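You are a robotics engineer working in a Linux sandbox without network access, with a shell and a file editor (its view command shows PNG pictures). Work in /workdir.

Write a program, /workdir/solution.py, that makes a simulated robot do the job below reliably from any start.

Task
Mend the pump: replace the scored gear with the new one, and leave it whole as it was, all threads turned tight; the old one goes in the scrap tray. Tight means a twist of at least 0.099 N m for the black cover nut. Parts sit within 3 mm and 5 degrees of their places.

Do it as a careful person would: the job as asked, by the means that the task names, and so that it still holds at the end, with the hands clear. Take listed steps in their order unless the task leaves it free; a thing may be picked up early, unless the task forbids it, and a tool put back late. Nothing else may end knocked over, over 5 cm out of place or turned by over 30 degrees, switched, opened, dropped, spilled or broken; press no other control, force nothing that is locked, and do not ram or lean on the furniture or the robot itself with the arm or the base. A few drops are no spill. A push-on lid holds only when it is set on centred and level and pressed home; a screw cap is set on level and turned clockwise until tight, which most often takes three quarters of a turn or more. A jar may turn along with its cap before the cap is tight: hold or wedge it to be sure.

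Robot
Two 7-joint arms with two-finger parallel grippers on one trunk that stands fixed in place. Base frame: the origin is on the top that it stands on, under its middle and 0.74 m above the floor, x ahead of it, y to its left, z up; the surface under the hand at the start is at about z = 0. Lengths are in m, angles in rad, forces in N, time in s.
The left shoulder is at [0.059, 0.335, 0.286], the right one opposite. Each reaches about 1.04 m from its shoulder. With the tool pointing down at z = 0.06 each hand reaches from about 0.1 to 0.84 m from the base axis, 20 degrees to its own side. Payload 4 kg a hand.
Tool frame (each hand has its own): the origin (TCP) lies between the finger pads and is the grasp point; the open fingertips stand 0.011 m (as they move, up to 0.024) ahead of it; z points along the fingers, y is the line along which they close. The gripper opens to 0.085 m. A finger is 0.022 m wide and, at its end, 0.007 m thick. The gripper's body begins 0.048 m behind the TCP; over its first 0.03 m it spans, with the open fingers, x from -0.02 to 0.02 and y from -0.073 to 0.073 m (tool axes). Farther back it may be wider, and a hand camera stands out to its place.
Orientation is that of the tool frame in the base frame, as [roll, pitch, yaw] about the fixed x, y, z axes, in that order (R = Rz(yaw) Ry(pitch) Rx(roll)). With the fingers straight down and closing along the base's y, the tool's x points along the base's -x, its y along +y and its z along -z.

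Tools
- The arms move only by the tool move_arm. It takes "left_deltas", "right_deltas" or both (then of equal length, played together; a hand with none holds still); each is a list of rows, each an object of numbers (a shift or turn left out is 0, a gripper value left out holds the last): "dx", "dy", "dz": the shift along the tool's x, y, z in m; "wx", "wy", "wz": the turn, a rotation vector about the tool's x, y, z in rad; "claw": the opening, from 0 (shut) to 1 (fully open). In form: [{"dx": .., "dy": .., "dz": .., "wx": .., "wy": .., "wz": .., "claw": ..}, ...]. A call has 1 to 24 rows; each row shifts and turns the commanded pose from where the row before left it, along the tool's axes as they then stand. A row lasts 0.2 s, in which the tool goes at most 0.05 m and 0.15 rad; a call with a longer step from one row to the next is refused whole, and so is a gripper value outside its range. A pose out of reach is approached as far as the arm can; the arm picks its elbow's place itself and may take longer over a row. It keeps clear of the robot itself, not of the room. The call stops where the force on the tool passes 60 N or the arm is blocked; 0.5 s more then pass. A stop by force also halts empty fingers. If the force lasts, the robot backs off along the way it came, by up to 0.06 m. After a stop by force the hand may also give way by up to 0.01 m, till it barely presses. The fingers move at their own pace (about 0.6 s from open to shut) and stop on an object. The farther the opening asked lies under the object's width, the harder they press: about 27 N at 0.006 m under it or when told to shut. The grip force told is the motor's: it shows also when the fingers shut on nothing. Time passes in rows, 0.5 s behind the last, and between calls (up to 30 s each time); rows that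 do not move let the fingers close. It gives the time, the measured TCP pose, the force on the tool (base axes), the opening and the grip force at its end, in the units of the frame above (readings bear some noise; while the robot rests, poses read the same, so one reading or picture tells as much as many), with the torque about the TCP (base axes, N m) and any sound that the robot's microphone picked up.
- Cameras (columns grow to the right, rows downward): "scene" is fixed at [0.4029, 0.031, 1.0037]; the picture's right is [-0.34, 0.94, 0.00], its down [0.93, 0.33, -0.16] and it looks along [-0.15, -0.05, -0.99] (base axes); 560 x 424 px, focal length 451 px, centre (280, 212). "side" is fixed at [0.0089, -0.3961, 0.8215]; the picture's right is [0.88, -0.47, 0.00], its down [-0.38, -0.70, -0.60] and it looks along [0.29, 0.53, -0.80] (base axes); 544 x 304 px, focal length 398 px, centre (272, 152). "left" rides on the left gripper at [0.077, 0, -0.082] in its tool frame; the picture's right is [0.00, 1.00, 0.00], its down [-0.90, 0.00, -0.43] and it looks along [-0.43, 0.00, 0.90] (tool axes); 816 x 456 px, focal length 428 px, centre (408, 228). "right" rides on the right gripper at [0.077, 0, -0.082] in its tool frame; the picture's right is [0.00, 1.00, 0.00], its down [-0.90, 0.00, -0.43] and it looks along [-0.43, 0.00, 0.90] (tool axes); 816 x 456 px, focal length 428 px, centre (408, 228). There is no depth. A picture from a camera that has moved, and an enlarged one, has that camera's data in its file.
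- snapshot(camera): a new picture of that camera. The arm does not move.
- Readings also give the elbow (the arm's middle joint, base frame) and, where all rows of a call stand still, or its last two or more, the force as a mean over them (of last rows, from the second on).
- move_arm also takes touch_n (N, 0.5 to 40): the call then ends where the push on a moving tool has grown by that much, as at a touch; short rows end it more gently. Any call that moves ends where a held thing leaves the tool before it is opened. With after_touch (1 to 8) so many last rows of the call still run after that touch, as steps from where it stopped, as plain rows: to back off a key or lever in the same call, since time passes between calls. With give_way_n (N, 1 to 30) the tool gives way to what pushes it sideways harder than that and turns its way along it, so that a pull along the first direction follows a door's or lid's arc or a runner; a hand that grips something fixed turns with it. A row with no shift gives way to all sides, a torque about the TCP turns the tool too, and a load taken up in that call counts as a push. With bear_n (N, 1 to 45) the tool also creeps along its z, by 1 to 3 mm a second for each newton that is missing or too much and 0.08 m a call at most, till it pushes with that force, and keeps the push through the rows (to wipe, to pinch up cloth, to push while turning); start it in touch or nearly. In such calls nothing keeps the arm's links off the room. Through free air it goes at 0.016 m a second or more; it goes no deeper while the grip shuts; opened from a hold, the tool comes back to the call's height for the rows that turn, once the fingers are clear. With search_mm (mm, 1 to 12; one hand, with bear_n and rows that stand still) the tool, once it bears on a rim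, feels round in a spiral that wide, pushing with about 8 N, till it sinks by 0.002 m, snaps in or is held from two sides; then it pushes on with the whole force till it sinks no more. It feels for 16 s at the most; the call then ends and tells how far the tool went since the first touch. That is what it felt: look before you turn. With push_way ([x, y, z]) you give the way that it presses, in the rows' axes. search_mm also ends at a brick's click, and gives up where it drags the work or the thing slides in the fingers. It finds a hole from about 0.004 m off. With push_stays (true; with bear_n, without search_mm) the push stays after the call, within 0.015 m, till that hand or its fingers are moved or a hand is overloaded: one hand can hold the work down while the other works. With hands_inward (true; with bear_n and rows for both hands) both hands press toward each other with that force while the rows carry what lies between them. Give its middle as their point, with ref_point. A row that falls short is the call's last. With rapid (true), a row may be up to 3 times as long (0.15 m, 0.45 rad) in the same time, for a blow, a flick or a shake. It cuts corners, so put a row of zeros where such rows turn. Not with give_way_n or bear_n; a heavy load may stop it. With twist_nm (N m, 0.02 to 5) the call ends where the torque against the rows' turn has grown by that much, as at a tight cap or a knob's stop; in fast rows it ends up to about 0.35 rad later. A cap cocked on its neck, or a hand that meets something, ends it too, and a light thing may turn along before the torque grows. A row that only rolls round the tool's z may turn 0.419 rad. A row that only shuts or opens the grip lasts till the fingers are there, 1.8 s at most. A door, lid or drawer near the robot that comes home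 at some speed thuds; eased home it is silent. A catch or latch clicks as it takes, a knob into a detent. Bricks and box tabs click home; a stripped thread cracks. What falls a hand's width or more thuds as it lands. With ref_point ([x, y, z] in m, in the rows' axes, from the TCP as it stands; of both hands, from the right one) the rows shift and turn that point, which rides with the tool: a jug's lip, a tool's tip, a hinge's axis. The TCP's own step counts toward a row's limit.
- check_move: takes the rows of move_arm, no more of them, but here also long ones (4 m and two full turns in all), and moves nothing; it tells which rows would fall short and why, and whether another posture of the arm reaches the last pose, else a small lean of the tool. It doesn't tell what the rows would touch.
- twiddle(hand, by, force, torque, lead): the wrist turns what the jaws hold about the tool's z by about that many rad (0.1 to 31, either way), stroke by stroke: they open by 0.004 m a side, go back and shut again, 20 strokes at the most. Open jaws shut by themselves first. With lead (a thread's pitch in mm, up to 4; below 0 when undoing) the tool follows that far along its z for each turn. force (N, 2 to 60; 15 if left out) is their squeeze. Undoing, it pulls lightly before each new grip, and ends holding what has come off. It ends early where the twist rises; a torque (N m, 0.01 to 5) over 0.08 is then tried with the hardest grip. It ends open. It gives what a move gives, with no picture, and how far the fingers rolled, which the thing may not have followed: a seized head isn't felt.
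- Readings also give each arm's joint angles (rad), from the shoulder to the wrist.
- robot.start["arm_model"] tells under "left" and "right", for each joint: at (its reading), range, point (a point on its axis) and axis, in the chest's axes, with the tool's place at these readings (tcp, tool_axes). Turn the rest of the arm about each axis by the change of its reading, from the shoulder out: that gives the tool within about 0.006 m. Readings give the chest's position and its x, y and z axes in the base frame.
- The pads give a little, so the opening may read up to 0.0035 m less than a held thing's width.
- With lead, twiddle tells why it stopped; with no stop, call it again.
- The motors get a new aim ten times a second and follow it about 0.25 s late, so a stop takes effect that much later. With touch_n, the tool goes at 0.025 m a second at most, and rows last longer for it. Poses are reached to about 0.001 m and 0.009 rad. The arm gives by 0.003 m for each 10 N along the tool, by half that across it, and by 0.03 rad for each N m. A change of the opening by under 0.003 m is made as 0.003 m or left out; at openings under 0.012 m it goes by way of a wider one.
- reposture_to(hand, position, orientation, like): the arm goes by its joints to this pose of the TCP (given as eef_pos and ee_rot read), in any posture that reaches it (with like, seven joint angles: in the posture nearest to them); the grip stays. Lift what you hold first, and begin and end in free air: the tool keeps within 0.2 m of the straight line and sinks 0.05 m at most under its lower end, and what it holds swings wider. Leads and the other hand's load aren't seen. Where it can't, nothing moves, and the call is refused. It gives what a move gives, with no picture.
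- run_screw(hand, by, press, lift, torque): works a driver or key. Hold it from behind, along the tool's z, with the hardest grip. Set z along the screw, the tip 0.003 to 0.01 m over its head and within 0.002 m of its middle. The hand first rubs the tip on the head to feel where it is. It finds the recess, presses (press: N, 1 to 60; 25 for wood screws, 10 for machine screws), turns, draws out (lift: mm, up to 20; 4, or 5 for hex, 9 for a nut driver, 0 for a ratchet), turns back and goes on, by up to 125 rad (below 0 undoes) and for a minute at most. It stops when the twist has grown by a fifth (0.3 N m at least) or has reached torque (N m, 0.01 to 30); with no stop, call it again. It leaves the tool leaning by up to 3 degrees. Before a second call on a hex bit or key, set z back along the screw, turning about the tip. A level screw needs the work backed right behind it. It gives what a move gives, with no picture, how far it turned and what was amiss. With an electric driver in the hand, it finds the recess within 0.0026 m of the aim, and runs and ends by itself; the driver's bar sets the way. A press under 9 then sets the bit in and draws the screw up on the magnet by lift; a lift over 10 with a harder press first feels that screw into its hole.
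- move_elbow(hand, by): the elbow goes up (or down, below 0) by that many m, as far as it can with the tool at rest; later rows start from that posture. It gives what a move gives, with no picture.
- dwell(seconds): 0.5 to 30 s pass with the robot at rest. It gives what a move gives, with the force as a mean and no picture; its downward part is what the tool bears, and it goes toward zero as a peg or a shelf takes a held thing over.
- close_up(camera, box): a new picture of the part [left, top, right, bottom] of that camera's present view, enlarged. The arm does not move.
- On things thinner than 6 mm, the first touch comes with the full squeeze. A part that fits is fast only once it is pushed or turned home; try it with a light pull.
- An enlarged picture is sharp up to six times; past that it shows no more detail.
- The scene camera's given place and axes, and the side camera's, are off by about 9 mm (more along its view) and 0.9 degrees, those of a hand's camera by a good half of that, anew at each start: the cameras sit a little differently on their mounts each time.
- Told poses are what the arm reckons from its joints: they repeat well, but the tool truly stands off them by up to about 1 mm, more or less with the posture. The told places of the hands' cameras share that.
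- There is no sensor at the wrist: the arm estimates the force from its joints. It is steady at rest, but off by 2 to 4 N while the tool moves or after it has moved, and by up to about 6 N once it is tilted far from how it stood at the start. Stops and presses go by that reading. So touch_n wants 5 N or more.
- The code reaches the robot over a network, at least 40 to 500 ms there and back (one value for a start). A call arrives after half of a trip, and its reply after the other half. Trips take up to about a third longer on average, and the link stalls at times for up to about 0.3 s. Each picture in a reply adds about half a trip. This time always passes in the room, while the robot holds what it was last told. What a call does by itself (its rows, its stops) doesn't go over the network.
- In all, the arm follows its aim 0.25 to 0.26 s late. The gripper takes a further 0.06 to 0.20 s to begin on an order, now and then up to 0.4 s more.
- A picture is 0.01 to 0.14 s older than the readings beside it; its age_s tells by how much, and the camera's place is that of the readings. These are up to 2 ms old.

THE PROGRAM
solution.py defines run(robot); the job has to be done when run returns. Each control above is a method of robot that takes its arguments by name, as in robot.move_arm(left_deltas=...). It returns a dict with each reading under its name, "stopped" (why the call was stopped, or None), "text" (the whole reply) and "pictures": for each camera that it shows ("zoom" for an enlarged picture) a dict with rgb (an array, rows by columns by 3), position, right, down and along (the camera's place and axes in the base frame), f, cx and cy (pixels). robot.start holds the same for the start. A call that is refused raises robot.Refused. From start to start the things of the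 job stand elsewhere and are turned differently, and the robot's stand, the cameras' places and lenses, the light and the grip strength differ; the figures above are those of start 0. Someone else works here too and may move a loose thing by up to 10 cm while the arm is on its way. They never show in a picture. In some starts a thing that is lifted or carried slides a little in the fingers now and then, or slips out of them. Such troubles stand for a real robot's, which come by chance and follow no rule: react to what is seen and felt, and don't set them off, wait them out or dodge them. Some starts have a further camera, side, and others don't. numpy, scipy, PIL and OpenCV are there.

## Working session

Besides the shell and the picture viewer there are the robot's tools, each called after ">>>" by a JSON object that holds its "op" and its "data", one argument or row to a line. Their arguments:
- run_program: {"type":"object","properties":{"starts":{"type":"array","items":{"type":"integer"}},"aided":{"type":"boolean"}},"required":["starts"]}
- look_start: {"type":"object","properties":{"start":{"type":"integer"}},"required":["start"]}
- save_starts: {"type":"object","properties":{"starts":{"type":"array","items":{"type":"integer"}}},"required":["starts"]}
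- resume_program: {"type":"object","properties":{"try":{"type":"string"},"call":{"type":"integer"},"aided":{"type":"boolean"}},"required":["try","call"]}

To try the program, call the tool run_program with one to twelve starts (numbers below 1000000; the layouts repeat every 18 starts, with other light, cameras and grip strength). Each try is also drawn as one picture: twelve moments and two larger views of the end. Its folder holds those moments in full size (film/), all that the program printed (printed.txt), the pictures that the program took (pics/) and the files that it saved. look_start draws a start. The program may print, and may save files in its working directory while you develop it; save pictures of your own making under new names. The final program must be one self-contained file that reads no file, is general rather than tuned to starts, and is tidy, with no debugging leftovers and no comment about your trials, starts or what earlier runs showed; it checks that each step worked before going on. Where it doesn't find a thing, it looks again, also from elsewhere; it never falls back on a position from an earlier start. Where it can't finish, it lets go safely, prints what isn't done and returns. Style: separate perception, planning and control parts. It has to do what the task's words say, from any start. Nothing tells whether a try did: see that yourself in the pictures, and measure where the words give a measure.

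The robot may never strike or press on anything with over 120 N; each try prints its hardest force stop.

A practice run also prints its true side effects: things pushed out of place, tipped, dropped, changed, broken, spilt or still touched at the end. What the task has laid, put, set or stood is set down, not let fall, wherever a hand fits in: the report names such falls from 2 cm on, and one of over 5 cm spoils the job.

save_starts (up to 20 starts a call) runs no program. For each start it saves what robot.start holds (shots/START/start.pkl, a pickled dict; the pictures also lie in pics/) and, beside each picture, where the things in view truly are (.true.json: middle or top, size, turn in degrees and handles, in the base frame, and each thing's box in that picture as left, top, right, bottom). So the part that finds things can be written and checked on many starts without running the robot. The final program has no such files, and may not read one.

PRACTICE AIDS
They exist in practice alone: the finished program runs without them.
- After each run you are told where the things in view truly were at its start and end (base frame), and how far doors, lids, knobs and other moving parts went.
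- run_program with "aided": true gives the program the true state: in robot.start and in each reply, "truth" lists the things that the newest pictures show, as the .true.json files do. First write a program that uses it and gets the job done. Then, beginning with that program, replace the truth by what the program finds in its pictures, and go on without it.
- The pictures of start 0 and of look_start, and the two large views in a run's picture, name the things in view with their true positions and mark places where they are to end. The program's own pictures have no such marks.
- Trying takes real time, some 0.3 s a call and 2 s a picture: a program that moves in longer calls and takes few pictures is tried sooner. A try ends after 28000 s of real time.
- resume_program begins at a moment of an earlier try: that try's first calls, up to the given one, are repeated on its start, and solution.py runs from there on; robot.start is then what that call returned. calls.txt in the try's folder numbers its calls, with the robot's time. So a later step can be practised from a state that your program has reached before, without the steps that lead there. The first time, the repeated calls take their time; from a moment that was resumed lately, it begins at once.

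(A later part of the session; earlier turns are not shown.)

```bash
cd /workdir && cat src/d_seeing.py src/e_planning.py
```

```text
# ======================================================================================
# Perception: cameras, things and the bench
# ======================================================================================

FIXED = 1e-6


class Camera:
    """The camera on one hand. It learns how it sits there by looking at the finger pads."""

    def __init__(self, arm, picture):
        self.arm = arm
        told = np.eye(4)
        told[:3] = np.column_stack([picture[key] for key in ("right", "down", "along", "position")])
        self.told_mount = self.mount = inverse(arm.pose) @ told
        self.whole = View(picture, told)

    def view(self, points=None, subject=None):
        """A new picture, enlarged to these points if given. What the hand covers is hidden, but for the subject."""
        arm = self.arm
        if points is None:
            picture = arm.robot.snapshot(camera=arm.name)["pictures"][arm.name]
        else:
            picture = arm.robot.close_up(camera=arm.name, box=self._window(points))["pictures"]["zoom"]
        view = View(picture, arm.pose @ self.mount)
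        for box in finger_boxes(arm.opening):
            view.hide(carry(inverse(self.mount), box))
        if arm.load not in (None, subject):
            view.hide(carry(inverse(self.mount) @ arm.load.place, arm.load.outline(2 * MM)))
        return view

    def _window(self, points):
        pixels = self.whole.pixels(carry(inverse(self.arm.pose @ self.mount), points))
        full = np.array(self.whole.clear.shape[::-1])
        low, high = np.clip(pixels.min(0), 0, full), np.clip(pixels.max(0), 0, full)
        size = full * np.clip(((high - low) / full).max(), 0.2, 1)
        corner = np.clip((low + high - size) / 2, 0, full - size)
        return [int(round(value)) for value in (*corner, *(corner + size))]

    def find_pads(self):
        """Sets the mount roughly, from one picture of the open fingers."""
        view, hand = self.view(), inverse(self.told_mount)
        shifts = grid((0.010, 0.010, 0.016), (0.001, 0.001, 0.002))
        score = sum(agreement(pad_shape(), view, hand @ pad_pose(self.arm.opening, side), shifts, 0.6 * MM)
                    for side in (0, 1))
        self.mount = inverse(shifted(hand, shifts[score.argmax()]))

    def view_pads(self, sides):
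        """An enlarged picture of these pads, as fit_mount takes it."""
        opening = self.arm.opening
        corners = [carry(self.arm.pose @ pad_pose(opening, side), pad_shape().box(3 * MM)) for side in sides]
        return self.view(np.concatenate(corners)), opening, sides

    def fit_mount(self, pictures):
        """Sets the mount finely; tells whether the pads were seen well."""
        hand = inverse(self.mount)
        sightings = [(pad_shape(), view, lambda x, k=k, opening=opening, side=side:
                      hand @ change(x) @ pad_pose(opening + x[6 + k], side))
                     for k, (view, opening, sides) in enumerate(pictures) for side in sides]
        spread = [4 * MM] * 3 + [0.008] * 3 + [0.1 * MM] * len(pictures)
        x, supports = adjust(sightings, spread, np.array([1.5, 1, 0.5, 0.3, 0.2]) * MM)
        self.mount = inverse(hand @ change(x))
        return min(supports) > 0.5


class Thing:
    """Something that the job deals with. It goes along with its host: another thing, a hand or none.

    It counts as seen when `enough` of its edges are found. Parts that are handled have a `grip`.
    """

    def __init__(self, name, shape, enough, grip=None):
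        self.name, self.shape, self.enough, self.grip = name, shape, enough, grip
        self.host, self.place, self.former = None, np.eye(4), None

    @property
    def pose(self):
        return self.place if self.host is None else self.host.pose @ self.place

    def put(self, T, host=None):
        self.host, self.place = host, T if host is None else inverse(host.pose) @ T

    def outline(self, margin):
        """Points (own frame) whose hull encloses the thing with a margin."""
        points = self.shape.samples[:, :3] * MM
        return points + margin * unit(points - points.mean(0))

    def corners(self, margin):
        return carry(self.pose, self.shape.box(margin))


def fit_standing(shape, view, expected, reach, turn):
    """Finds a shape that stands upright within `reach` and `turn` of a pose; gives its pose and support.

    Only a large shape tells its own height well enough; a small one is taken to stand as high as expected.
    """
    face = pose((0, 0, shape.face * MM))
    rise, tilt = (1 * MM, 0.004) if shape.radius > 80 else (FIXED, FIXED)
    spans = (reach, reach, 0, 0, 0, min(turn, shape.period / 2))
    found, support = locate(shape, view, expected @ face, spans, (0, 0, rise, tilt, tilt, 0), inverse(face))
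    return upright((found @ face)[:3, 3], yaw_of(found)) @ inverse(face), support


def fit_held(part, view, hand, slack):
    """Finds a part that may have slid and swung between the pads, by `slack` times a little."""
    between = inverse(part.place)
    pivot = upright(np.add(part.grip.tips, (0, 0, 6 * MM)), yaw_of(between))
    spin = part.shape.period / 2 if part.grip.round else 0
    spans = (3 * MM * slack, 0, 3 * MM * slack, 0, 8 * DEG * slack, spin)
    return locate(part.shape, view, hand @ part.place @ pivot, spans, (0, 1 * MM, 0, FIXED, 0, 0.02), inverse(pivot))


def height_over(seat, found, view):
    """How far above its seat a part is that must be on the seat's axis and seems to be at `found`."""
    eye = view.camera[:3, 3]
    ray = found[:3, 3] - eye
    share = (seat[:2, 3] - eye[:2]) @ ray[:2] / (ray[:2] @ ray[:2])
    return eye[2] + share * ray[2] - seat[2, 3]


def tints(colours):
    """Colours without their brightness."""
    logs = np.log(colours + 8)
    return logs - logs.mean(-1, keepdims=True)


def is_red(view, tray):
    floor = carry(tray, np.pad(grid((0.04, 0.05), 0.01), ((0, 0), (0, 1))))
    red, green, _ = tints(lookup(view.rgb, view.project(floor))).T
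    return np.mean(red - green > 0.5) > 0.3


class Bench:
    """A map of where the green mat is bare."""

    CELL = 3 * MM

    def __init__(self):
        self.bare = self.places = self.mat = None

    def update(self, view):
        image, clear, self.places = view.plan(0, self.CELL)
        tint = tints(image)
        if self.bare is None:
            self.bare = np.zeros(clear.shape, bool)
            self.mat = np.median(tint[clear & (tint.argmax(2) == 1)], 0)
        matches = np.linalg.norm(tint - self.mat, axis=2) < 0.65 * length(self.mat)
        self.bare[clear] = cv2.medianBlur(matches.astype(np.uint8), 3)[clear] > 0

    def room(self, outline, obstacles):
        """For every cell: how much bare mat would lie round an outline that was put there, with these obstacles."""
        bare = self.bare.astype(np.uint8)
        for points in obstacles:
            cv2.fillConvexPoly(bare, self._polygon(points - self.places[0, 0]), 0)
        polygon = self._polygon(outline)
        half = np.abs(polygon).max()
        footprint = cv2.fillConvexPoly(np.zeros((2 * half + 1,) * 2, np.uint8), polygon + half, 1)
        distance = cv2.distanceTransform(np.pad(bare, 1), cv2.DIST_L2, 5)[1:-1, 1:-1]
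        return cv2.erode(distance, footprint) * self.CELL

    def _polygon(self, points):
        return cv2.convexHull(np.round(points[:, :2] / self.CELL).astype(np.int32))


class Scene:
    """What is known of the things on the bench, and the looks that renew it."""

    def __init__(self):
        self.bench = Bench()
        self.pump = Thing("pump", pump_shape(True), 0.55)
        self.tray = Thing("scrap tray", tray_shape(), 0.55)
        self.cover = Thing("cover", cover_shape(), 0.55, COVER_GRIP)
        self.drive = Thing("drive gear", gear_shape(True, PUMP_TOP - POCKET_FLOOR), 0.45)
        self.old_gear = Thing("scored gear", gear_shape(True), 0.45, GEAR_GRIP)
        self.new_gear = Thing("new gear", gear_shape(), 0.45, GEAR_GRIP)
        self.nuts = [Thing(f"nut {k + 1}", nut_shape(), 0.4, NUT_GRIP) for k in range(len(STUDS))]
        self.parts = [self.cover, self.old_gear, self.new_gear, *self.nuts]
        self.cover.put(in_pump((0, 0), BODY_TOP), self.pump)
        self.drive.put(in_pump(DRIVE, POCKET_FLOOR), self.pump)
        self.old_gear.put(in_pump(IDLER, POCKET_FLOOR), self.pump)
        for nut, stud in zip(self.nuts, STUDS):
            nut.put(in_pump(stud, COVER_TOP), self.pump)

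    def move(self, thing, T, host=None):
        """Notes where a thing is now, and with that what shows of the pump and the gears."""
        thing.put(T, host)
        self.pump.shape = pump_shape(self.cover.host is self.pump)
        for gear in (self.old_gear, self.new_gear):
            gear.shape = gear_shape(True) if gear.host is self.pump else gear_shape()

    def sees(self, thing, view, reach=4 * MM):
        """Whether a picture shows a thing standing about where it should; if so, its pose is renewed."""
        turn = 3 * DEG if thing.shape.radius > 40 else math.pi
        found, support = fit_standing(thing.shape, view, thing.pose, reach, turn)
        if support < thing.enough or (thing is self.tray and not is_red(view, found)):
            return False
        thing.put(found, thing.host)
        return True

    def look_at(self, camera, thing, reach=4 * MM):
        return self.sees(thing, camera.view(thing.corners(reach + 3 * MM)), reach)

    def sight(self, camera, part):
        """Whether a part is still about where it was; one in the pump is looked for together with the pump."""
        return (part.host is not self.pump or self.look_at(camera, self.pump)) and self.look_at(camera, part)

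    def look_at_load(self, arm):
        """Renews how the held part sits between the fingers."""
        part = arm.load
        for slack in (1, 3):
            view = arm.camera.view(part.corners(5 * MM * slack), subject=part)
            found, support = fit_held(part, view, arm.pose, slack)
            if support > part.enough:
                return part.put(found, arm)
        raise Setback(f"the {part.name} can't be made out between the fingers")

    def look_at_nut(self, camera, nut, stud):
        """Renews the yaw of a nut on its stud, and its height if that is clearly not as reckoned."""
        view = camera.view()
        reckoned = nut.place[2, 3]
        if not (self.sees(self.pump, view, 2 * MM) and self.sees(nut, view, 2 * MM)):
            raise Setback(f"{nut.name} can't be made out on its stud")
        foot = self.pump.pose @ in_pump(stud, 0)
        height = height_over(foot, nut.pose, view)
        height = reckoned if abs(height - reckoned) < 1 * MM else height
        nut.put(upright(foot[:3, 3] + height * Z, yaw_of(nut.pose)), self.pump)

    def find(self, camera, thing, view):
        """Searches a whole picture for a thing, and looks closely at what might be it."""
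        last = thing.pose, thing.host
        floors = (BOARD_TOP, 0) if thing is self.new_gear else (0, BOARD_TOP) if thing.grip else (0,)
        self.move(thing, thing.pose)
        for floor in floors:
            for candidate in scan(thing.shape, view, floor * MM, 4):
                thing.put(candidate)
                if not self.is_taken(thing) and self.look_at(camera, thing, 2 * thing.shape.step):
                    return True
        self.move(thing, *last)
        return False

    def is_taken(self, thing):
        """Whether another part of the same kind is known to stand where this one seems to."""
        twins = [other for other in (self.drive, *self.parts) if other is not thing and other.shape.radius == thing.shape.radius]
        return any(length(other.pose[:2, 3] - thing.pose[:2, 3]) < 1.5 * other.shape.radius * MM for other in twins)


# ======================================================================================
# Planning
# ======================================================================================
# A hand's frame lies at the grasp point, with z up its wrist and x toward its camera.

CARRY_HEIGHT = (PUMP_TOP + 15) * MM
STROKE = 240 * DEG


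@dataclass(frozen=True)
class Seat:
    """Where a part is to go: at any of `places` on a host, or on the bare mat if there is none.

    The part slides the last `depth` (m) into a close fit. The wrist should end up twisted by `twist`.
    """
    host: Thing = None
    places: tuple = ()
    depth: float = 0.0
    twist: float = 0.0


def turns_of(T, period):
    """A pose and all those that look the same."""
    return tuple(T @ pose(turn=yaw * Z) for yaw in np.arange(0, 2 * math.pi - 1e-6, period))


def along_thread(angle):
    """How a nut moves when it is turned by this angle; anticlockwise undoes it."""
    return upright(angle / (2 * math.pi) * PITCH * MM * Z, angle)


def misses_shaft(hand, pump):
    """Whether fingers round a gear stay clear of the drive shaft."""
    x, y, _ = (inverse(upright(hand[:3, 3], yaw_of(hand))) @ pump @ in_pump(DRIVE, PUMP_TOP))[:3, 3]
    return abs(x) > 27 * MM or abs(y) > 50 * MM


def at_height(T, height):
    return shifted(T, (height - T[2, 3]) * Z)


def hand_on_nut(reach, nut, twist):
    """The pose of the hand on a nut's flats that is nearest to this twist of the wrist."""
    return min((nut.pose @ grasp for grasp in nut.grip.grasps()), key=lambda hand: abs(reach.twist(hand) - twist))


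def viewpoint(point, yaw, height):
    """A pose of the hand at this height from which its camera sees a point past whatever the hand holds."""
    ahead = 0.077 - (height + 0.082 - point[2]) * math.tan(11 * DEG)
    return upright((*point[:2], height), yaw) @ pose(-ahead * X)


class Reach:
    """What one arm can reach, and the ways there."""

    NEAREST, FARTHEST, MOST_TWIST = 0.255, 0.715, 150 * DEG

    def __init__(self, start, name):
        model = start["arm_model"][name]
        self.shoulder = np.add(model["point"][1], start["chest position"])
        self.wrist = length(np.subtract(model["tcp"], model["point"][5])) * Z
        self.side = math.copysign(1, self.shoulder[1])

    def bearing(self, hand):
        x, y, _ = carry(hand, self.wrist) - self.shoulder
        return math.atan2(y, x)

    def twist(self, hand):
        """How far the last joint is from the middle of its range when the elbow is up."""
        return wrap(yaw_of(hand) - self.bearing(hand))

    def allows(self, hand):
        distance = length(carry(hand, self.wrist) - self.shoulder)
        return self.NEAREST < distance < self.FARTHEST and abs(self.twist(hand)) < self.MOST_TWIST

    def best(self, hands, twist=0.0):
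        """Of poses to come down to from above, the one within reach whose twist is nearest to this."""
        fit = [hand for hand in hands if self.allows(hand) and self.allows(at_height(hand, CARRY_HEIGHT + 0.055))]
        return min(fit, key=lambda hand: abs(self.twist(hand) - twist), default=None)

    def untwisted(self, position):
        return upright(position, self.bearing(pose(position)))

    def lookouts(self):
        """Poses from which the camera looks straight down on the whole bench."""
        return [pose((x, self.side * y, 0.36), 0.445 * Y) @ pose(turn=math.pi * Z)
                for x, y in ((0.33, 0.02), (0.38, -0.03), (0.3, 0.1))]

    def elbow_up(self, hand):
        """Joint angles near those with which the arm holds an untwisted hand with its elbow up."""
        return [-self.side * self.bearing(hand), 0.3, 0.0, 1.3, 0.0, 1.5, 0.0]

    def swing(self, hand, elbow):
        """How far the elbow has swung out of the upright plane through shoulder and wrist."""
        return abs(carry(upright((0, 0, 0), -self.bearing(hand)), elbow - self.shoulder)[1])

    def path(self, start, end, pace):
        """Poses along a straight line, at most `pace` apart; the wrist turns the way that its range allows."""
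        first, last = (upright(T[:3, 3], yaw_of(T)) for T in (start, end))
        leans = inverse(first) @ start, inverse(last) @ end
        turn = self.twist(end) - self.twist(start) + wrap(self.bearing(end) - self.bearing(start))
        shift = end[:3, 3] - start[:3, 3]
        count = max(1, math.ceil(length(shift) / pace), math.ceil((abs(turn) + apart(*leans)[1]) / 0.14))
        return [upright(start[:3, 3] + share * shift, yaw_of(start) + share * turn) @ blend(*leans, share)
                for share in np.arange(1, count + 1) / count]


class Planner:
    """Chooses arms, grasps and places for the things of a scene."""

    def __init__(self, scene):
        self.scene = scene

    def parking_places(self, part):
        """Poses on the bare mat with room for a part and the fingers: near the pump and roomy ones first."""
        scene = self.scene
        obstacles = [other.corners(0) for other in scene.parts if other is not part and other.host is None]
        if part is not scene.cover and scene.cover.host is scene.pump:
            obstacles += [carry(place, scene.cover.outline(0)) for place in self.parking_places(scene.cover)[:1]]
        turned = upright((0, 0, 0), yaw_of(scene.pump.pose))
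        room, places = scene.bench.room(carry(turned, part.outline(0)), obstacles), scene.bench.places
        least, plenty = (6 * MM, 15 * MM) if part is scene.cover else (22 * MM, 36 * MM)
        distance = np.linalg.norm(places[..., :2] - scene.pump.pose[:2, 3], axis=2)
        score = np.where((room > least) & (places[..., 0] > 0.2), 1 + 6 * np.minimum(room, plenty) - distance, 0)
        return [shifted(turned, places[cell]) for cell in peaks(score, places, 0.03, 30)]

    def goals(self, part, seat):
        """The poses that would do for a part, in groups: the best group first."""
        places = [seat.host.pose @ place for place in seat.places] if seat.host else self.parking_places(part)
        return [turns_of(place, part.shape.period) for place in places]

    def best_hand(self, arm, part, hands, twist=0.0):
        hands = [hand for hand in hands if not part.grip.round or misses_shaft(hand, self.scene.pump.pose)]
        return arm.reach.best(hands, twist)

    def goal(self, arm, part, grasp, seat):
        """The pose that an arm best takes a part to when it holds it in this way, or None."""
        for group in self.goals(part, seat):
            hand = self.best_hand(arm, part, [goal @ grasp for goal in group], seat.twist)
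            if hand is not None:
                return hand @ inverse(grasp)
        return None

    def grasp(self, arms, part, seat=None, twist=0.0):
        """The first of these arms that can take a part and bring it to its seat, and its hand's pose on the part."""
        for lean in part.grip.leans:
            for arm in arms:
                hand = self.best_hand(arm, part, [part.pose @ grasp for grasp in part.grip.grasps(lean)], twist)
                if hand is not None and (not seat or self.goal(arm, part, inverse(part.pose) @ hand, seat) is not None):
                    return arm, hand
        raise Trouble(f"neither arm reaches both the {part.name} and its place")

    def tray_seat(self):
        spots = sorted(grid((0.025, 0.04), 0.025), key=length)
        return Seat(self.scene.tray, tuple(pose((*spot, TRAY_FLOOR * MM)) for spot in spots))

    def gear_seat(self):
        """The idler's pocket, with the teeth turned so as to fit between those of the drive gear."""
        yaw = TOOTH / 2 - yaw_of(self.scene.drive.place)
        return Seat(self.scene.pump, (in_pump(IDLER, POCKET_FLOOR) @ pose(turn=yaw * Z),), (BODY_TOP - POCKET_FLOOR) * MM)

    def cover_seat(self):
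        return Seat(self.scene.pump, (in_pump((0, 0), BODY_TOP),), (PUMP_TOP - BODY_TOP) * MM)

    def nut_seat(self, stud):
        return Seat(self.scene.pump, (in_pump(stud, THREAD_TOP),), (STUD_TOP - THREAD_TOP) * MM, STROKE / 2)
```

```bash
cd /workdir && cat src/f_control.py src/g_job.py
```

```text
# ======================================================================================
# Control
# ======================================================================================

WIDEST = 0.085
ROLL_STEP = 0.24
FLIP = pose(turn=math.pi * X)


class Arm:
    """One arm with its hand and camera.

    The robot takes steps from the pose that it was last told, so that pose is tracked as `aim`.
    """

    def __init__(self, robot, name):
        self.robot, self.name = robot, name
        self.reach = Reach(robot.start, name)
        self.load, self.strength = None, 0.0
        self.read(robot.start)
        self.aim = self.pose
        self.camera = Camera(self, robot.start["pictures"][name])
        self.rest = self.reach.untwisted((0.42, self.reach.side * max(0.4, abs(self.pose[1, 3])), 0.44))

    def read(self, reply):
        position, angles, self.opening, self.squeeze, elbow = (
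            reply[f"{self.name}_{key}"] for key in ("eef_pos", "ee_rot", "width", "finger_force", "elbow"))
        self.pose = pose(position, Rotation.from_euler("xyz", angles).as_rotvec()) @ FLIP
        self.elbow = np.array(elbow)

    def call(self, control, **arguments):
        reply = getattr(self.robot, control)(**arguments)
        self.read(reply)
        return reply

    def play(self, steps, **options):
        """Runs through steps, each a pose of the hand or an opening of the jaws; tells why it stopped early."""
        stopped = None
        while steps and not stopped:
            rows = []
            for step in steps[:24]:
                if np.ndim(step):
                    move = FLIP @ inverse(self.aim) @ step @ FLIP
                    values = map(float, (*move[:3, 3], *turn_of(move)))
                    rows.append(dict(zip(("dx", "dy", "dz", "wx", "wy", "wz"), values)))
                    self.aim = step
                else:
                    rows.append({"claw": float(step / WIDEST)})
            stopped = self.call("move_arm", **{f"{self.name}_deltas": rows}, **options)["stopped"]
            steps = steps[24:]
        if stopped:
            self.aim = self.pose
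        if self.load and (self.opening < self.load.grip.width - 4 * MM or "left the tool" in (stopped or "")):
            part, self.load = self.load, None
            raise Slip(part)
        return stopped

    def run(self, steps, **options):
        """Runs through steps that nothing should stop."""
        stopped = self.play(steps, **options)
        if stopped:
            raise Setback(f"the {self.name} arm {stopped}")

    def way_to(self, target, pace=0.04):
        """Steps to a pose, which make up for most of what the hand is now off its aim."""
        self.aim = blend(self.aim, self.pose, 0.6)
        return self.reach.path(self.aim, target, pace)

    def go(self, target, pace=0.04):
        self.run(self.way_to(target, pace) + [target])
        distance, angle = apart(self.pose, target)
        if distance > 6 * MM or angle > 0.06:
            self.aim = self.pose
            raise Setback(f"the {self.name} hand did not get where it was sent")

    def feel(self, target, force, pace=5 * MM):
        """Goes toward a pose until it meets this force; tells whether it did."""
        return bool(self.play(self.way_to(target, pace), touch_n=force))

    def slide(self, rise, force, pace=5 * MM):
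        """Goes straight up or down until it meets this force; tells whether it did."""
        return bool(self.play(self.reach.path(self.aim, shifted(self.aim, rise * Z), pace), touch_n=force))

    def set_jaws(self, opening):
        self.run([opening])

    def lowest(self):
        """How far the fingertips or the load reach below the grasp point."""
        hanging = -carry(self.load.place, self.load.outline(0))[:, 2].min() if self.load else 0
        return max(hanging, 0.025)

    def rise(self):
        """Goes straight up to where it clears everything on the bench."""
        height = CARRY_HEIGHT + self.lowest()
        if self.pose[2, 3] < height - 5 * MM:
            self.run(self.reach.path(self.aim, at_height(self.aim, height), 0.025))

    def travel(self, target):
        """Goes over everything on the bench to a pose, or to above it if it is low."""
        self.rise()
        self.go(at_height(target, max(target[2, 3], CARRY_HEIGHT + self.lowest())))
        self.lift_elbow()

    def lift_elbow(self):
        if self.reach.swing(self.pose, self.elbow) > 0.1 and abs(self.reach.twist(self.pose)) < 2.2:
            try:
                self.call("move_elbow", hand=self.name, by=0.3)
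            except self.robot.Refused:
                pass

    def unwind(self):
        """Goes to the rest pose and takes the posture that all later moves assume."""
        raised = upright((0.4, self.pose[1, 3], 0.42), yaw_of(self.pose))
        self.run([blend(self.aim, raised, share) for share in np.linspace(0.125, 1, 8)])
        angles = Rotation.from_matrix((self.rest @ FLIP)[:3, :3]).as_euler("xyz")
        self.call("reposture_to", hand=self.name, position=self.rest[:3, 3].tolist(), orientation=angles.tolist(),
                  like=self.reach.elbow_up(self.rest))
        self.aim = self.pose
        self.lift_elbow()

    def shut(self, part, opening=0.0, first=()):
        """Shuts the jaws on a part that they stand round, after some last steps."""
        self.run([*first, opening])
        if abs(self.opening - part.grip.width) > 2.5 * MM:
            raise Setback(f"the jaws did not close on the {part.name}")
        if opening == 0:
            self.strength = self.squeeze

    def screw(self, nut, angle):
        """Steps that turn the hand about a nut, following its thread."""
        count = math.ceil(abs(angle) / ROLL_STEP)
        axis = inverse(self.pose) @ nut.pose
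        return [self.aim @ axis @ along_thread(share * angle) @ inverse(axis) for share in np.arange(1, count + 1) / count]

    def wind_to(self, hand, opening):
        """Opens the jaws and rolls the wrist round what they stand over, to this pose."""
        self.aim = blend(self.aim, self.pose, 0.6)
        turn = self.reach.twist(hand) - self.reach.twist(self.aim)
        count = max(1, math.ceil(abs(turn) / ROLL_STEP))
        unturned = hand @ pose(turn=-turn * Z)
        steps = [blend(self.aim, unturned, k / count) @ pose(turn=turn * k / count * Z) for k in range(1, count + 1)]
        self.run([opening, *steps, hand], rapid=True)

    def twiddle(self, angle, torque):
        """Turns a nut clockwise by about this angle; tells whether it met this torque. It ends open."""
        stopped = self.call("twiddle", hand=self.name, by=angle, lead=PITCH, torque=torque)["stopped"]
        self.aim = self.pose
        return "torque asked for" in (stopped or "")


class Hands:
    """Picks parts up and puts them in place with either arm, looking before and after each move that matters."""

    def __init__(self, robot, scene, planner):
        self.scene, self.planner = scene, planner
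        self.arms = [Arm(robot, "left"), Arm(robot, "right")]

    def use(self, arm):
        """Makes this the arm at work; the other one rests."""
        if arm is not self.arm:
            self.arm.travel(self.arm.rest)
            self.arm = arm

    def get_ready(self):
        for self.arm in self.arms:
            self.arm.unwind()
        for arm in reversed(self.arms):
            self.use(arm)
            self.calibrate(arm)

    def calibrate(self, arm):
        for x, y in ((0.34, 0.08), (0.3, 0.0), (0.38, 0.14)):
            arm.travel(arm.reach.untwisted((x, arm.reach.side * y, 0.3)))
            arm.set_jaws(WIDEST)
            arm.camera.find_pads()
            pictures = [arm.camera.view_pads((side,)) for side in (0, 1)]
            arm.set_jaws(NUT_GRIP.opening)
            if arm.camera.fit_mount(pictures + [arm.camera.view_pads((0, 1))]):
                return
        raise Trouble(f"the {arm.name} camera does not show the finger pads")

    def search(self, *things):
        """Looks for things from high above, from one place after another."""
        arm, scene = self.arm, self.scene
        for lookout in arm.reach.lookouts():
            arm.travel(lookout)
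            if not arm.load:
                arm.set_jaws(NUT_GRIP.opening)
                scene.bench.update(arm.camera.view())
                arm.set_jaws(WIDEST)
            view = arm.camera.view()
            scene.bench.update(view)
            things = [thing for thing in things if not scene.find(arm.camera, thing, view)]
            if not things:
                return
        raise Trouble(f"the {things[0].name} is nowhere to be seen")

    def reach_for(self, part, seat=None, twist=0.0):
        """Brings open jaws round a part; gives the pose for the hand to shut in."""
        scene = self.scene
        for _ in range(ATTEMPTS):
            arm, hand = self.planner.grasp(sorted(self.arms, key=lambda arm: arm is not self.arm), part, seat, twist)
            self.use(arm)
            arm.rise()
            arm.set_jaws(part.grip.opening)
            arm.travel(hand)
            grasp = inverse(part.pose) @ hand
            if not scene.sight(arm.camera, part):
                self.search(scene.pump if part.host is scene.pump else part)
            elif length((part.pose @ grasp - hand)[:2, 3]) < 8 * MM:
                top = max(part.corners(0)[:, 2].max(), STUD_TOP * MM if part.host is scene.pump else 0)
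                arm.go(at_height(self.planner.grasp([arm], part, seat, twist)[1], top + 0.031), pace=0.02)
                if scene.look_at(arm.camera, part):
                    hand = self.planner.grasp([arm], part, seat, twist)[1]
                    if arm.feel(hand, 8):
                        raise Setback(f"the fingers met something on their way to the {part.name}")
                    return hand
        raise Setback(f"the {part.name} does not stay in sight")

    def pick_up(self, part, seat):
        hand = self.reach_for(part, seat)
        self.arm.shut(part, first=self.arm.way_to(hand))
        in_pump_now = part.host is self.scene.pump
        self.take_hold(part)
        if in_pump_now and self.arm.slide(PUMP_TOP * MM - part.pose[2, 3] + 3 * MM, 25):
            raise Setback(f"the {part.name} does not come out")

    def take_hold(self, part):
        part.former = part.pose, part.host
        self.scene.move(part, part.pose, self.arm)
        self.arm.load = part

    def hover(self, seat):
        """Carries the held part to above its seat; gives the pose that it is to take there."""
        arm, part, scene = self.arm, self.arm.load, self.scene
        arm.rise()
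        if not seat.host:
            scene.bench.update(arm.camera.view())
        for _ in range(ATTEMPTS):
            goal = self.planner.goal(arm, part, inverse(part.place), seat)
            if goal is None:
                raise Setback(f"the place for the {part.name} is out of reach")
            arm.travel(goal @ inverse(part.place))
            scene.look_at_load(arm)
            if not seat.host:
                scene.bench.update(arm.camera.view())
            elif not scene.look_at(arm.camera, seat.host):
                self.search(seat.host)
                continue
            again = self.planner.goal(arm, part, inverse(part.place), seat)
            if again is not None and apart(goal, again)[0] < 8 * MM:
                return again
        raise Setback(f"the place for the {part.name} does not stay in sight")

    def set_down(self, seat):
        """Lowers the held part until it rests on its seat; gives its pose there."""
        arm, part = self.arm, self.arm.load
        goal = self.hover(seat)
        mouth = shifted(goal, seat.depth * Z)
        arm.go(shifted(mouth, 16 * MM * Z) @ inverse(part.place), pace=0.015)
        self.scene.look_at_load(arm)
        met = False
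        if seat.depth:
            self.line_up(mouth)
        else:
            met = arm.feel(shifted(goal, 4 * MM * Z) @ inverse(part.place), 8)
        for height, pace in ((4 * MM, 3 * MM), (-2.5 * MM, 1.5 * MM)):
            drop = part.pose[2, 3] - goal[2, 3] - height
            met = met or (drop > 1 * MM and arm.slide(-drop, 7, pace))
        if part.pose[2, 3] - goal[2, 3] > 2 * MM:
            raise Setback(f"the {part.name} stopped short of its place")
        return goal

    def line_up(self, mouth):
        """Brings the held part down to just above a pose, in short steps that each put its miss right."""
        arm, part = self.arm, self.arm.load
        for gap in (10, 7, 5, 4, 3, 2.5, 2):
            arm.go(shifted(mouth, gap * MM * Z) @ inverse(part.place))
            miss = inverse(mouth) @ part.pose
            if gap <= 5 and length(miss[:2, 3]) < 0.35 * MM and length(turn_of(miss)) < 0.012:
                return

    def let_go(self, resting, host):
        part, self.arm.load = self.arm.load, None
        self.scene.move(part, resting, host)
        self.arm.set_jaws(part.grip.opening)

    def deliver(self, part, seat):
        """Takes a part to its seat, lets go of it and sees that it is there."""
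        if self.arm.load is not part:
            self.pick_up(part, seat)
        self.let_go(self.set_down(seat), seat.host)
        self.arm.rise()
        if not self.scene.sight(self.arm.camera, part):
            raise Setback(f"the {part.name} is not where it was put")

    def recover(self, setback):
        """Gets the hand clear after a setback, and finds a part that has slipped out of it."""
        arm, scene = self.arm, self.scene
        if isinstance(setback, Slip):
            part = setback.part
            scene.move(part, *part.former)
            arm.set_jaws(part.grip.opening)
            arm.rise()
            if not scene.sight(arm.camera, part):
                self.search(part)
        else:
            if not arm.load and arm.opening < NUT_GRIP.opening - 2 * MM:
                arm.set_jaws(NUT_GRIP.opening)
            arm.rise()


# ======================================================================================
# The job
# ======================================================================================

TIGHT = 0.099


class Job:
    """The steps of the repair. Each starts from what the scene holds, so it can be taken up again."""

    def __init__(self, robot):
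        self.scene = Scene()
        self.planner = Planner(self.scene)
        self.hands = Hands(robot, self.scene, self.planner)

    def steps(self):
        def for_each_nut(words, action):
            return [(words.format(nut.name), functools.partial(action, nut, stud))
                    for nut, stud in zip(self.scene.nuts, STUDS)]

        return [("looking over the bench", self.prepare),
                *for_each_nut("taking off {}", self.take_off_nut),
                ("taking off the cover", self.take_off_cover),
                ("scrapping the scored gear", self.scrap_old_gear),
                ("fitting the new gear", self.fit_new_gear),
                ("putting the cover back", self.put_on_cover),
                *for_each_nut("putting {} back", self.put_on_nut),
                *for_each_nut("tightening {}", self.tighten),
                ("checking the work", self.check_work)]

    def attempt(self, step):
        """Does a step, and takes it up again after each setback."""
        setback = None
        for _ in range(ATTEMPTS):
            try:
                if setback:
                    self.hands.recover(setback)
                return step()
            except Setback as why:
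                print(f"Setback: {why}.")
                setback = why
        raise Trouble(setback)

    def prepare(self):
        self.hands.get_ready()
        self.hands.search(self.scene.pump, self.scene.tray, self.scene.new_gear)

    def take_off_nut(self, nut, stud):
        if nut.host is self.scene.pump:
            self.unscrew(nut, stud)
        self.hands.deliver(nut, Seat())

    def take_off_cover(self):
        self.hands.deliver(self.scene.cover, Seat())

    def scrap_old_gear(self):
        self.hands.deliver(self.scene.old_gear, self.planner.tray_seat())

    def fit_new_gear(self):
        hands, scene, gear = self.hands, self.scene, self.scene.new_gear
        if hands.arm.load is not gear:
            hands.pick_up(gear, self.planner.gear_seat())
        arm = hands.arm
        goal = self.planner.goal(arm, gear, inverse(gear.place), self.planner.gear_seat())
        teeth = carry(scene.drive.pose, scene.drive.shape.face * MM * Z)
        arm.travel(viewpoint(teeth, yaw_of(goal @ inverse(gear.place)), CARRY_HEIGHT + arm.lowest()))
        if not scene.sight(arm.camera, scene.drive):
            raise Setback("the drive gear's teeth can't be made out")
        hands.deliver(gear, self.planner.gear_seat())

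    def put_on_cover(self):
        self.hands.deliver(self.scene.cover, self.planner.cover_seat())

    def put_on_nut(self, nut, stud):
        hands, seat = self.hands, self.planner.nut_seat(stud)
        if nut.host is self.scene.pump:
            hands.reach_for(nut, twist=STROKE / 2)
        else:
            if hands.arm.load is not nut:
                hands.pick_up(nut, seat)
            goal = hands.set_down(seat)
            hands.arm.load = None
            nut.put(goal, self.scene.pump)
            self.stroke(nut, -STROKE)
        for _ in range(16):
            squaring = self.regrip(nut, stud, STROKE / 2)
            left = (nut.place[2, 3] / MM - COVER_TOP) / PITCH * 2 * math.pi - 0.6
            if left < 0.3:
                return
            hands.arm.shut(nut, 12 * MM, squaring)
            self.stroke(nut, -min(left, STROKE))
        raise Trouble(f"{nut.name} does not go down its thread")

    def tighten(self, nut, stud):
        self.hands.reach_for(nut, twist=30 * DEG)
        arm = self.hands.arm
        firm = float(np.clip(0.0058 * arm.strength, 1.1 * TIGHT, 1.6 * TIGHT))
        for torque in (firm, firm, firm, 1.1 * TIGHT, 1.1 * TIGHT, 1.02 * TIGHT):
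            arm.run(self.regrip(nut, stud, 30 * DEG))
            if arm.twiddle(2.0, torque):
                nut.place[2, 3] = COVER_TOP * MM
                self.scene.look_at_nut(arm.camera, nut, stud)
                if nut.place[2, 3] < (COVER_TOP + 1) * MM:
                    return print(f"{nut.name.capitalize()} is tight: it took {torque:.3f} N m.")
        raise Trouble(f"{nut.name} does not get tight")

    def check_work(self):
        self.hands.search(self.scene.pump, self.scene.tray)

    def unscrew(self, nut, stud):
        """Turns a nut off its stud, stroke by stroke; it ends holding it."""
        self.hands.reach_for(nut, twist=-STROKE / 2)
        arm = self.hands.arm
        for count in range(16):
            arm.shut(nut, first=self.regrip(nut, stud, -STROKE / 2))
            if count == 0:
                self.stroke(nut, FLAT / 2)
                if arm.opening > nut.grip.width + 0.8 * MM:
                    raise Setback(f"the jaws slip round {nut.name}")
            self.stroke(nut, STROKE - (FLAT / 2 if count == 0 else 0))
            if nut.place[2, 3] > (THREAD_TOP + 0.3) * MM:
                held = inverse(arm.pose) @ nut.pose
                if not arm.slide(7 * MM, 8, pace=2 * MM):
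                    nut.place[2, 3] = THREAD_TOP * MM
                    self.hands.take_hold(nut)
                    nut.place = held
                    return
        raise Trouble(f"{nut.name} does not come off")

    def stroke(self, nut, angle):
        arm = self.hands.arm
        arm.run(arm.screw(nut, angle), rapid=True)
        nut.put(nut.pose @ along_thread(angle), self.scene.pump)

    def regrip(self, nut, stud, twist):
        """Opens the jaws, winds the wrist to about this twist and looks; gives the steps that square them to the nut."""
        arm = self.hands.arm
        arm.wind_to(hand_on_nut(arm.reach, nut, twist), nut.grip.opening)
        self.scene.look_at_nut(arm.camera, nut, stud)
        return arm.way_to(hand_on_nut(arm.reach, nut, arm.reach.twist(arm.aim)))

    def withdraw(self):
        self.hands.arm.travel(self.hands.arm.rest)


def run(robot):
    job = Job(robot)
    steps = job.steps()
    try:
        while steps:
            job.attempt(steps[0][1])
            steps.pop(0)
        print("The pump is mended.")
    except (Trouble, robot.Refused) as why:
        print(f"Stopped: {why}. Not done: {', '.join(name for name, _ in steps)}.")
    job.withdraw()
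```

```bash
cd /workdir && cat tools/devtail.py tools/build.py tools/dev.py tools/mont.py
```

```text
# ---- development tail (never part of the final file) ----
import pickle, base64, time, traceback
LOG = open('log.txt', 'a', buffering=1)
np.set_printoptions(precision=2, suppress=True, linewidth=200)
CALL = [0, 0.0, 0]; FITS = []; JOB = []
def log(*a): print(CALL[0], '%.0fs' % CALL[1], *a, file=LOG)
def fmt(T): return '(%.1f %.1f %.1f) y%.1f t%.1f' % (*(T[:3, 3] * 1e3), yaw_of(T) / DEG, tilt_of(T) / DEG)
TRUTH = []
class Proxy:
    def __init__(self, robot): self.real = robot; self.start = robot.start; self.Refused = robot.Refused
    def __getattr__(self, control):
        def f(**k):
            try: r = getattr(self.real, control)(**k)
            except self.Refused as e:
                log('REFUSED', control, e); raise
            CALL[0] += 1; CALL[1] = r.get('time', CALL[1])
            if control in ('snapshot', 'close_up'): CALL[2] += 1
            if 'truth' in r: TRUTH[:] = r['truth']
            return r
        return f
_call = Arm.call
def call(self, control, **k):
    r = _call(self, control, **k); n = self.name
    rows = k.get(n + '_deltas', ())
    snd = [l for l in r['text'].split('\n') if l.startswith(('sound', 'fingers rolled', 'note', 'short'))]
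    log(' ', n[0], control[:4], len(rows), ' '.join('%s %.3g' % (a[:3], b) for a, b in k.items() if a in ('touch_n', 'torque')), fmt(self.pose), 'err', np.round((self.pose[:3, 3] - self.aim[:3, 3]) * 1e3, 1), np.round(turn_of(self.pose @ inverse(self.aim)) * 1e3).astype(int),
        'w %.1f ff %.0f' % (self.opening * 1e3, self.squeeze), 'F', np.round(r[n + '_wrist_force']).astype(int), 'q', np.round(np.array(r[n + '_joint angles'])[[2, 6]], 1), ('STOP ' + r['stopped'][:95]) if r['stopped'] else '', snd or '')
    return r
Arm.call = call
_view = View.__init__
def view(self, picture, camera):
    _view(self, picture, camera); self.n = CALL[2]; self.hidden = []
    self.told = np.eye(4); self.told[:3] = np.column_stack([picture[key] for key in ("right", "down", "along", "position")])
View.__init__ = view
_hide = View.hide
def hide(self, points): _hide(self, points); self.hidden.append(cv2.convexHull(np.round(self.pixels(points)).astype(np.int32)))
View.hide = hide
def shapekey(s):
    for k in ('pump_shape(True)', 'pump_shape(False)', 'cover_shape()', 'gear_shape()', 'gear_shape(True)', 'gear_shape(True, PUMP_TOP - POCKET_FLOOR)', 'nut_shape()', 'tray_shape()'):
        if eval(k) is s: return k
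def near_truth(T, key):
    word = {'pump': 'pump body', 'cove': 'cover', 'gear': 'gear', 'nut_': 'nut', 'tray': 'tray'}[key[:4]]
    c = [t for t in TRUTH if t['name'].endswith(word) and 'centre' in t]
    if not c: return ''
    t = min(c, key=lambda t: length(np.array(t['centre'][:2]) - T[:2, 3]))
    return 'TRUE %s %s %s' % (np.array(t['centre']) * 1e3, t.get('yaw'), t.get('tilt'))
_locate = locate
def locate(shape, view, frame, spans, spread, within=np.eye(4), tries=3):
    t = time.process_time(); T, s = _locate(shape, view, frame, spans, spread, within, tries); key = shapekey(shape); E = frame @ within
    log('   fit#%d' % view.n, key.replace('_shape', '')[:11], fmt(T), 'sup %.2f' % s, 'n', len(sighted(shape, view, inverse(view.camera) @ T)[0]), 'mv', np.round((T[:3, 3] - E[:3, 3]) * 1e3, 1), '%.1f' % (wrap(yaw_of(T) - yaw_of(E)) / DEG), near_truth(T, key))
    FITS.append(dict(n=view.n, key=key, camera=view.camera, told=view.told, f=view.f, centre=view.centre, hidden=view.hidden, frame=frame, spans=spans, spread=spread, within=within, T=T, s=s, hand=JOB[0].hands.arm.pose, arm=JOB[0].hands.arm.name, load=JOB[0].hands.arm.load and JOB[0].hands.arm.load.name))
    return T, s
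_fit_mount = Camera.fit_mount
def fit_mount(self, p):
    ok = _fit_mount(self, p); d = inverse(self.told_mount) @ self.mount; log('MOUNT', ok, d[:3, 3] * 1e3, turn_of(d) * 1e3); return ok
Camera.fit_mount = fit_mount
_ho = height_over
def height_over(*a):
    h = _ho(*a); log('   height %.2f' % (h * 1e3)); return h
_si = Setback.__init__
def si(self, *a): Exception.__init__(self, *a); log('SETBACK', *a)
Setback.__init__ = si
def things(job): sc = job.scene; return [sc.pump, sc.tray, sc.drive, *sc.parts]
def get_state(job):
    b = job.scene.bench
    return dict(arm=job.hands.arm.name, arms={a.name: dict(aim=a.aim, rest=a.rest, strength=a.strength, mount=a.camera.mount, told=a.camera.told_mount, f=a.camera.whole.f, load=a.load and a.load.name) for a in job.hands.arms},
                things={t.name: (t.host and t.host.name, t.place, shapekey(t.shape)) for t in things(job)}, bench=(np.packbits(b.bare) if b.bare is not None else None, b.mat), call=CALL[0])
def set_state(job, s):
    names = {t.name: t for t in things(job) + job.hands.arms}; job.hands.arm = names[s['arm']]; CALL[0] = s['call']; b = job.scene.bench
    for a in job.hands.arms:
        d = s['arms'][a.name]; a.aim = d['aim']; a.rest = d['rest']; a.camera.mount = d['mount']; a.camera.told_mount = d['told']; a.load = names.get(d['load']); a.strength = d.get('strength', 25)
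    for n, (h, p, k) in s['things'].items(): names[n].host = names.get(h); names[n].place = p; names[n].shape = eval(k)
    if s['bench'][0] is not None:
        v = job.hands.arm.camera.whole; _, c, b.places = v.plan(0, Bench.CELL); b.bare = np.unpackbits(s['bench'][0])[:c.size].reshape(c.shape) > 0; b.mat = s['bench'][1]
RESUME = None; UNTIL = None; ONLY = None
#OPTIONS
_init = Job.__init__
def init(self, robot):
    if RESUME:
        s = pickle.loads(base64.b64decode(RESUME)); real = robot.start
        r = robot
        if 'left_eef_pos' not in real: real = robot.real.dwell(seconds=0.5); s['call'] += 1
        r.start = dict(real, arm_model=s['arm_model'], pictures={n: dict(rgb=np.zeros((456, 816, 3)), f=d['f'], cx=408., cy=228., right=X, down=Y, along=Z, position=Z) for n, d in s['arms'].items()})
        r.start.setdefault('chest position', s['chest']); _init(self, r); set_state(self, s); self.first = s['step']; self.model = s['arm_model'], s['chest']
    else:
        _init(self, robot); self.first = 0; self.model = robot.start['arm_model'], robot.start['chest position']
    JOB.append(self)
Job.__init__ = init
_steps = Job.steps
def steps(self):
    def wrapped(k, name, f):
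        def g():
            log('STEP', k, name); s = get_state(self); s.update(step=k, arm_model=self.model[0], chest=self.model[1])
            if not os.path.exists('state%d.pkl' % k): pickle.dump(s, open('state%d.pkl' % k, 'wb'))
            f()
        return g
    return [(name, wrapped(k, name, f)) for k, (name, f) in enumerate(_steps(self)) if self.first <= k < (UNTIL or 99) and (not ONLY or k in ONLY)]
Job.steps = steps
import os
_run = run
def run(robot):
    try: _run(Proxy(robot))
    except Exception: print(traceback.format_exc()[-500:]); log(traceback.format_exc())
    finally: pickle.dump(FITS, open('fits.pkl', 'wb'))
"""build.py final | dev [resume=RUN:STEP] [until=N] [only=a,b] [extra=file]"""
import sys,glob,base64,pickle
s=''.join(open(f).read().rstrip('\n')+'\n' for f in sorted(glob.glob('/workdir/src/[a-z]_*.py')))
if sys.argv[1]=='dev':
    o=dict(a.split('=') for a in sys.argv[2:]);opt=''
    if 'resume' in o:
        r,k=o['resume'].split(':');b=open(f'/workdir/runs/{r}/state{k}.pkl','rb').read();opt+='RESUME = %r\n'%base64.b64encode(b);print('resume call',pickle.loads(b)['call'])
    if 'until' in o: opt+='UNTIL = %s\n'%o['until']
    if 'only' in o: opt+='ONLY = [%s]\n'%o['only']
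    s+=open('/workdir/tools/devtail.py').read().replace('#OPTIONS',opt)
    if 'extra' in o: s+=open(o['extra']).read()
open('/workdir/solution.py','w').write(s);compile(s,'solution.py','exec');print(len(s.split('\n')),'lines')
import sys,glob,pickle,os,time
sys.path.insert(0,'/workdir/tools')
for f in sorted(glob.glob('/workdir/src/[a-%s]_*.py'%os.environ.get('UPTO','z'))): exec(compile(open(f).read(),f,'exec'))
from rect import load,rect,save
np.set_printoptions(precision=3,suppress=True,linewidth=200)
FL=pose(turn=X*math.pi)
def handof(d):
    T=np.eye(4);T[:3,:3]=d['R'];T[:3,3]=d['p'];return T@FL
MOUNTS={k:FL@v for k,v in pickle.load(open('/workdir/view/mounts.pkl','rb')).items()}
def oldview(n):
    d=load(n);m=MOUNTS[n[9:].split('/')[0]+d['hand'][0]];H=handof(d);v=View(d,H@m)
    for b in finger_boxes(d['w']): v.hide(carry(inverse(m),b))
    return v,H
def overlay(view,items,scale=1,gamma=0.7,crop=None):
    """items: (shape, pose in base)"""
    im=cv2.resize((255*(view.rgb/255)**gamma).astype('u1'),None,fx=scale,fy=scale,interpolation=cv2.INTER_CUBIC)
    im[cv2.resize(view.clear,None,fx=scale,fy=scale,interpolation=cv2.INTER_NEAREST)==0,2]//=2
    allp=[]
    for shape,T in items:
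        T=inverse(view.camera)@T;p,t=sighted(shape,view,T)
        if not len(p): continue
        px,n=view.lines(T,p,t);o,s=view.nearest_edges(px,n,3);allp.append(px)
        for q,a,b in zip((px+.5)*scale-.5,o,s):
            cv2.circle(im,tuple(np.round(q*16).astype(int)),int(16*0.8),(0,255,0) if abs(a)<1 and b>.3 else (255,0,0),-1,cv2.LINE_AA,4)
    if crop and allp:
        c=np.concatenate(allp);c=(c.min(0)+c.max(0))/2*scale;w,h=crop
        x=int(np.clip(c[0]-w/2,0,max(0,im.shape[1]-w)));y=int(np.clip(c[1]-h/2,0,max(0,im.shape[0]-h)));im=im[y:y+h,x:x+w]
    return im
def fmt(T): return '(%.1f %.1f %.1f) yaw %.1f tilt %.1f'%(*(T[:3,3]*1e3),yaw_of(T)/DEG,tilt_of(T)/DEG)
import sys, numpy as np
from PIL import Image, ImageDraw
def mont(ims, cols, labels=None, size=None):
    ims=[Image.open(i).convert('RGB') if isinstance(i,str) else (Image.fromarray(i) if isinstance(i,np.ndarray) else i) for i in ims]
    if size: ims=[i.resize(size,Image.LANCZOS) for i in ims]
    w=max(i.width for i in ims);h=max(i.height for i in ims)
    rows=(len(ims)+cols-1)//cols
    M=Image.new('RGB',(w*cols,h*rows))
    d=ImageDraw.Draw(M)
    for k,i in enumerate(ims):
        M.paste(i,((k%cols)*w,(k//cols)*h))
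        if labels: d.text(((k%cols)*w+3,(k//cols)*h+3),str(labels[k]),fill=(255,255,0))
    return M
if __name__=='__main__':
    out=sys.argv[1];cols=int(sys.argv[2]);fs=sys.argv[3:]
    mont(fs,cols,[f.split('/')[-1] for f in fs]).save(out)
```

```bash
cd /workdir && python tools/build.py dev
```

```text
1586 lines
```

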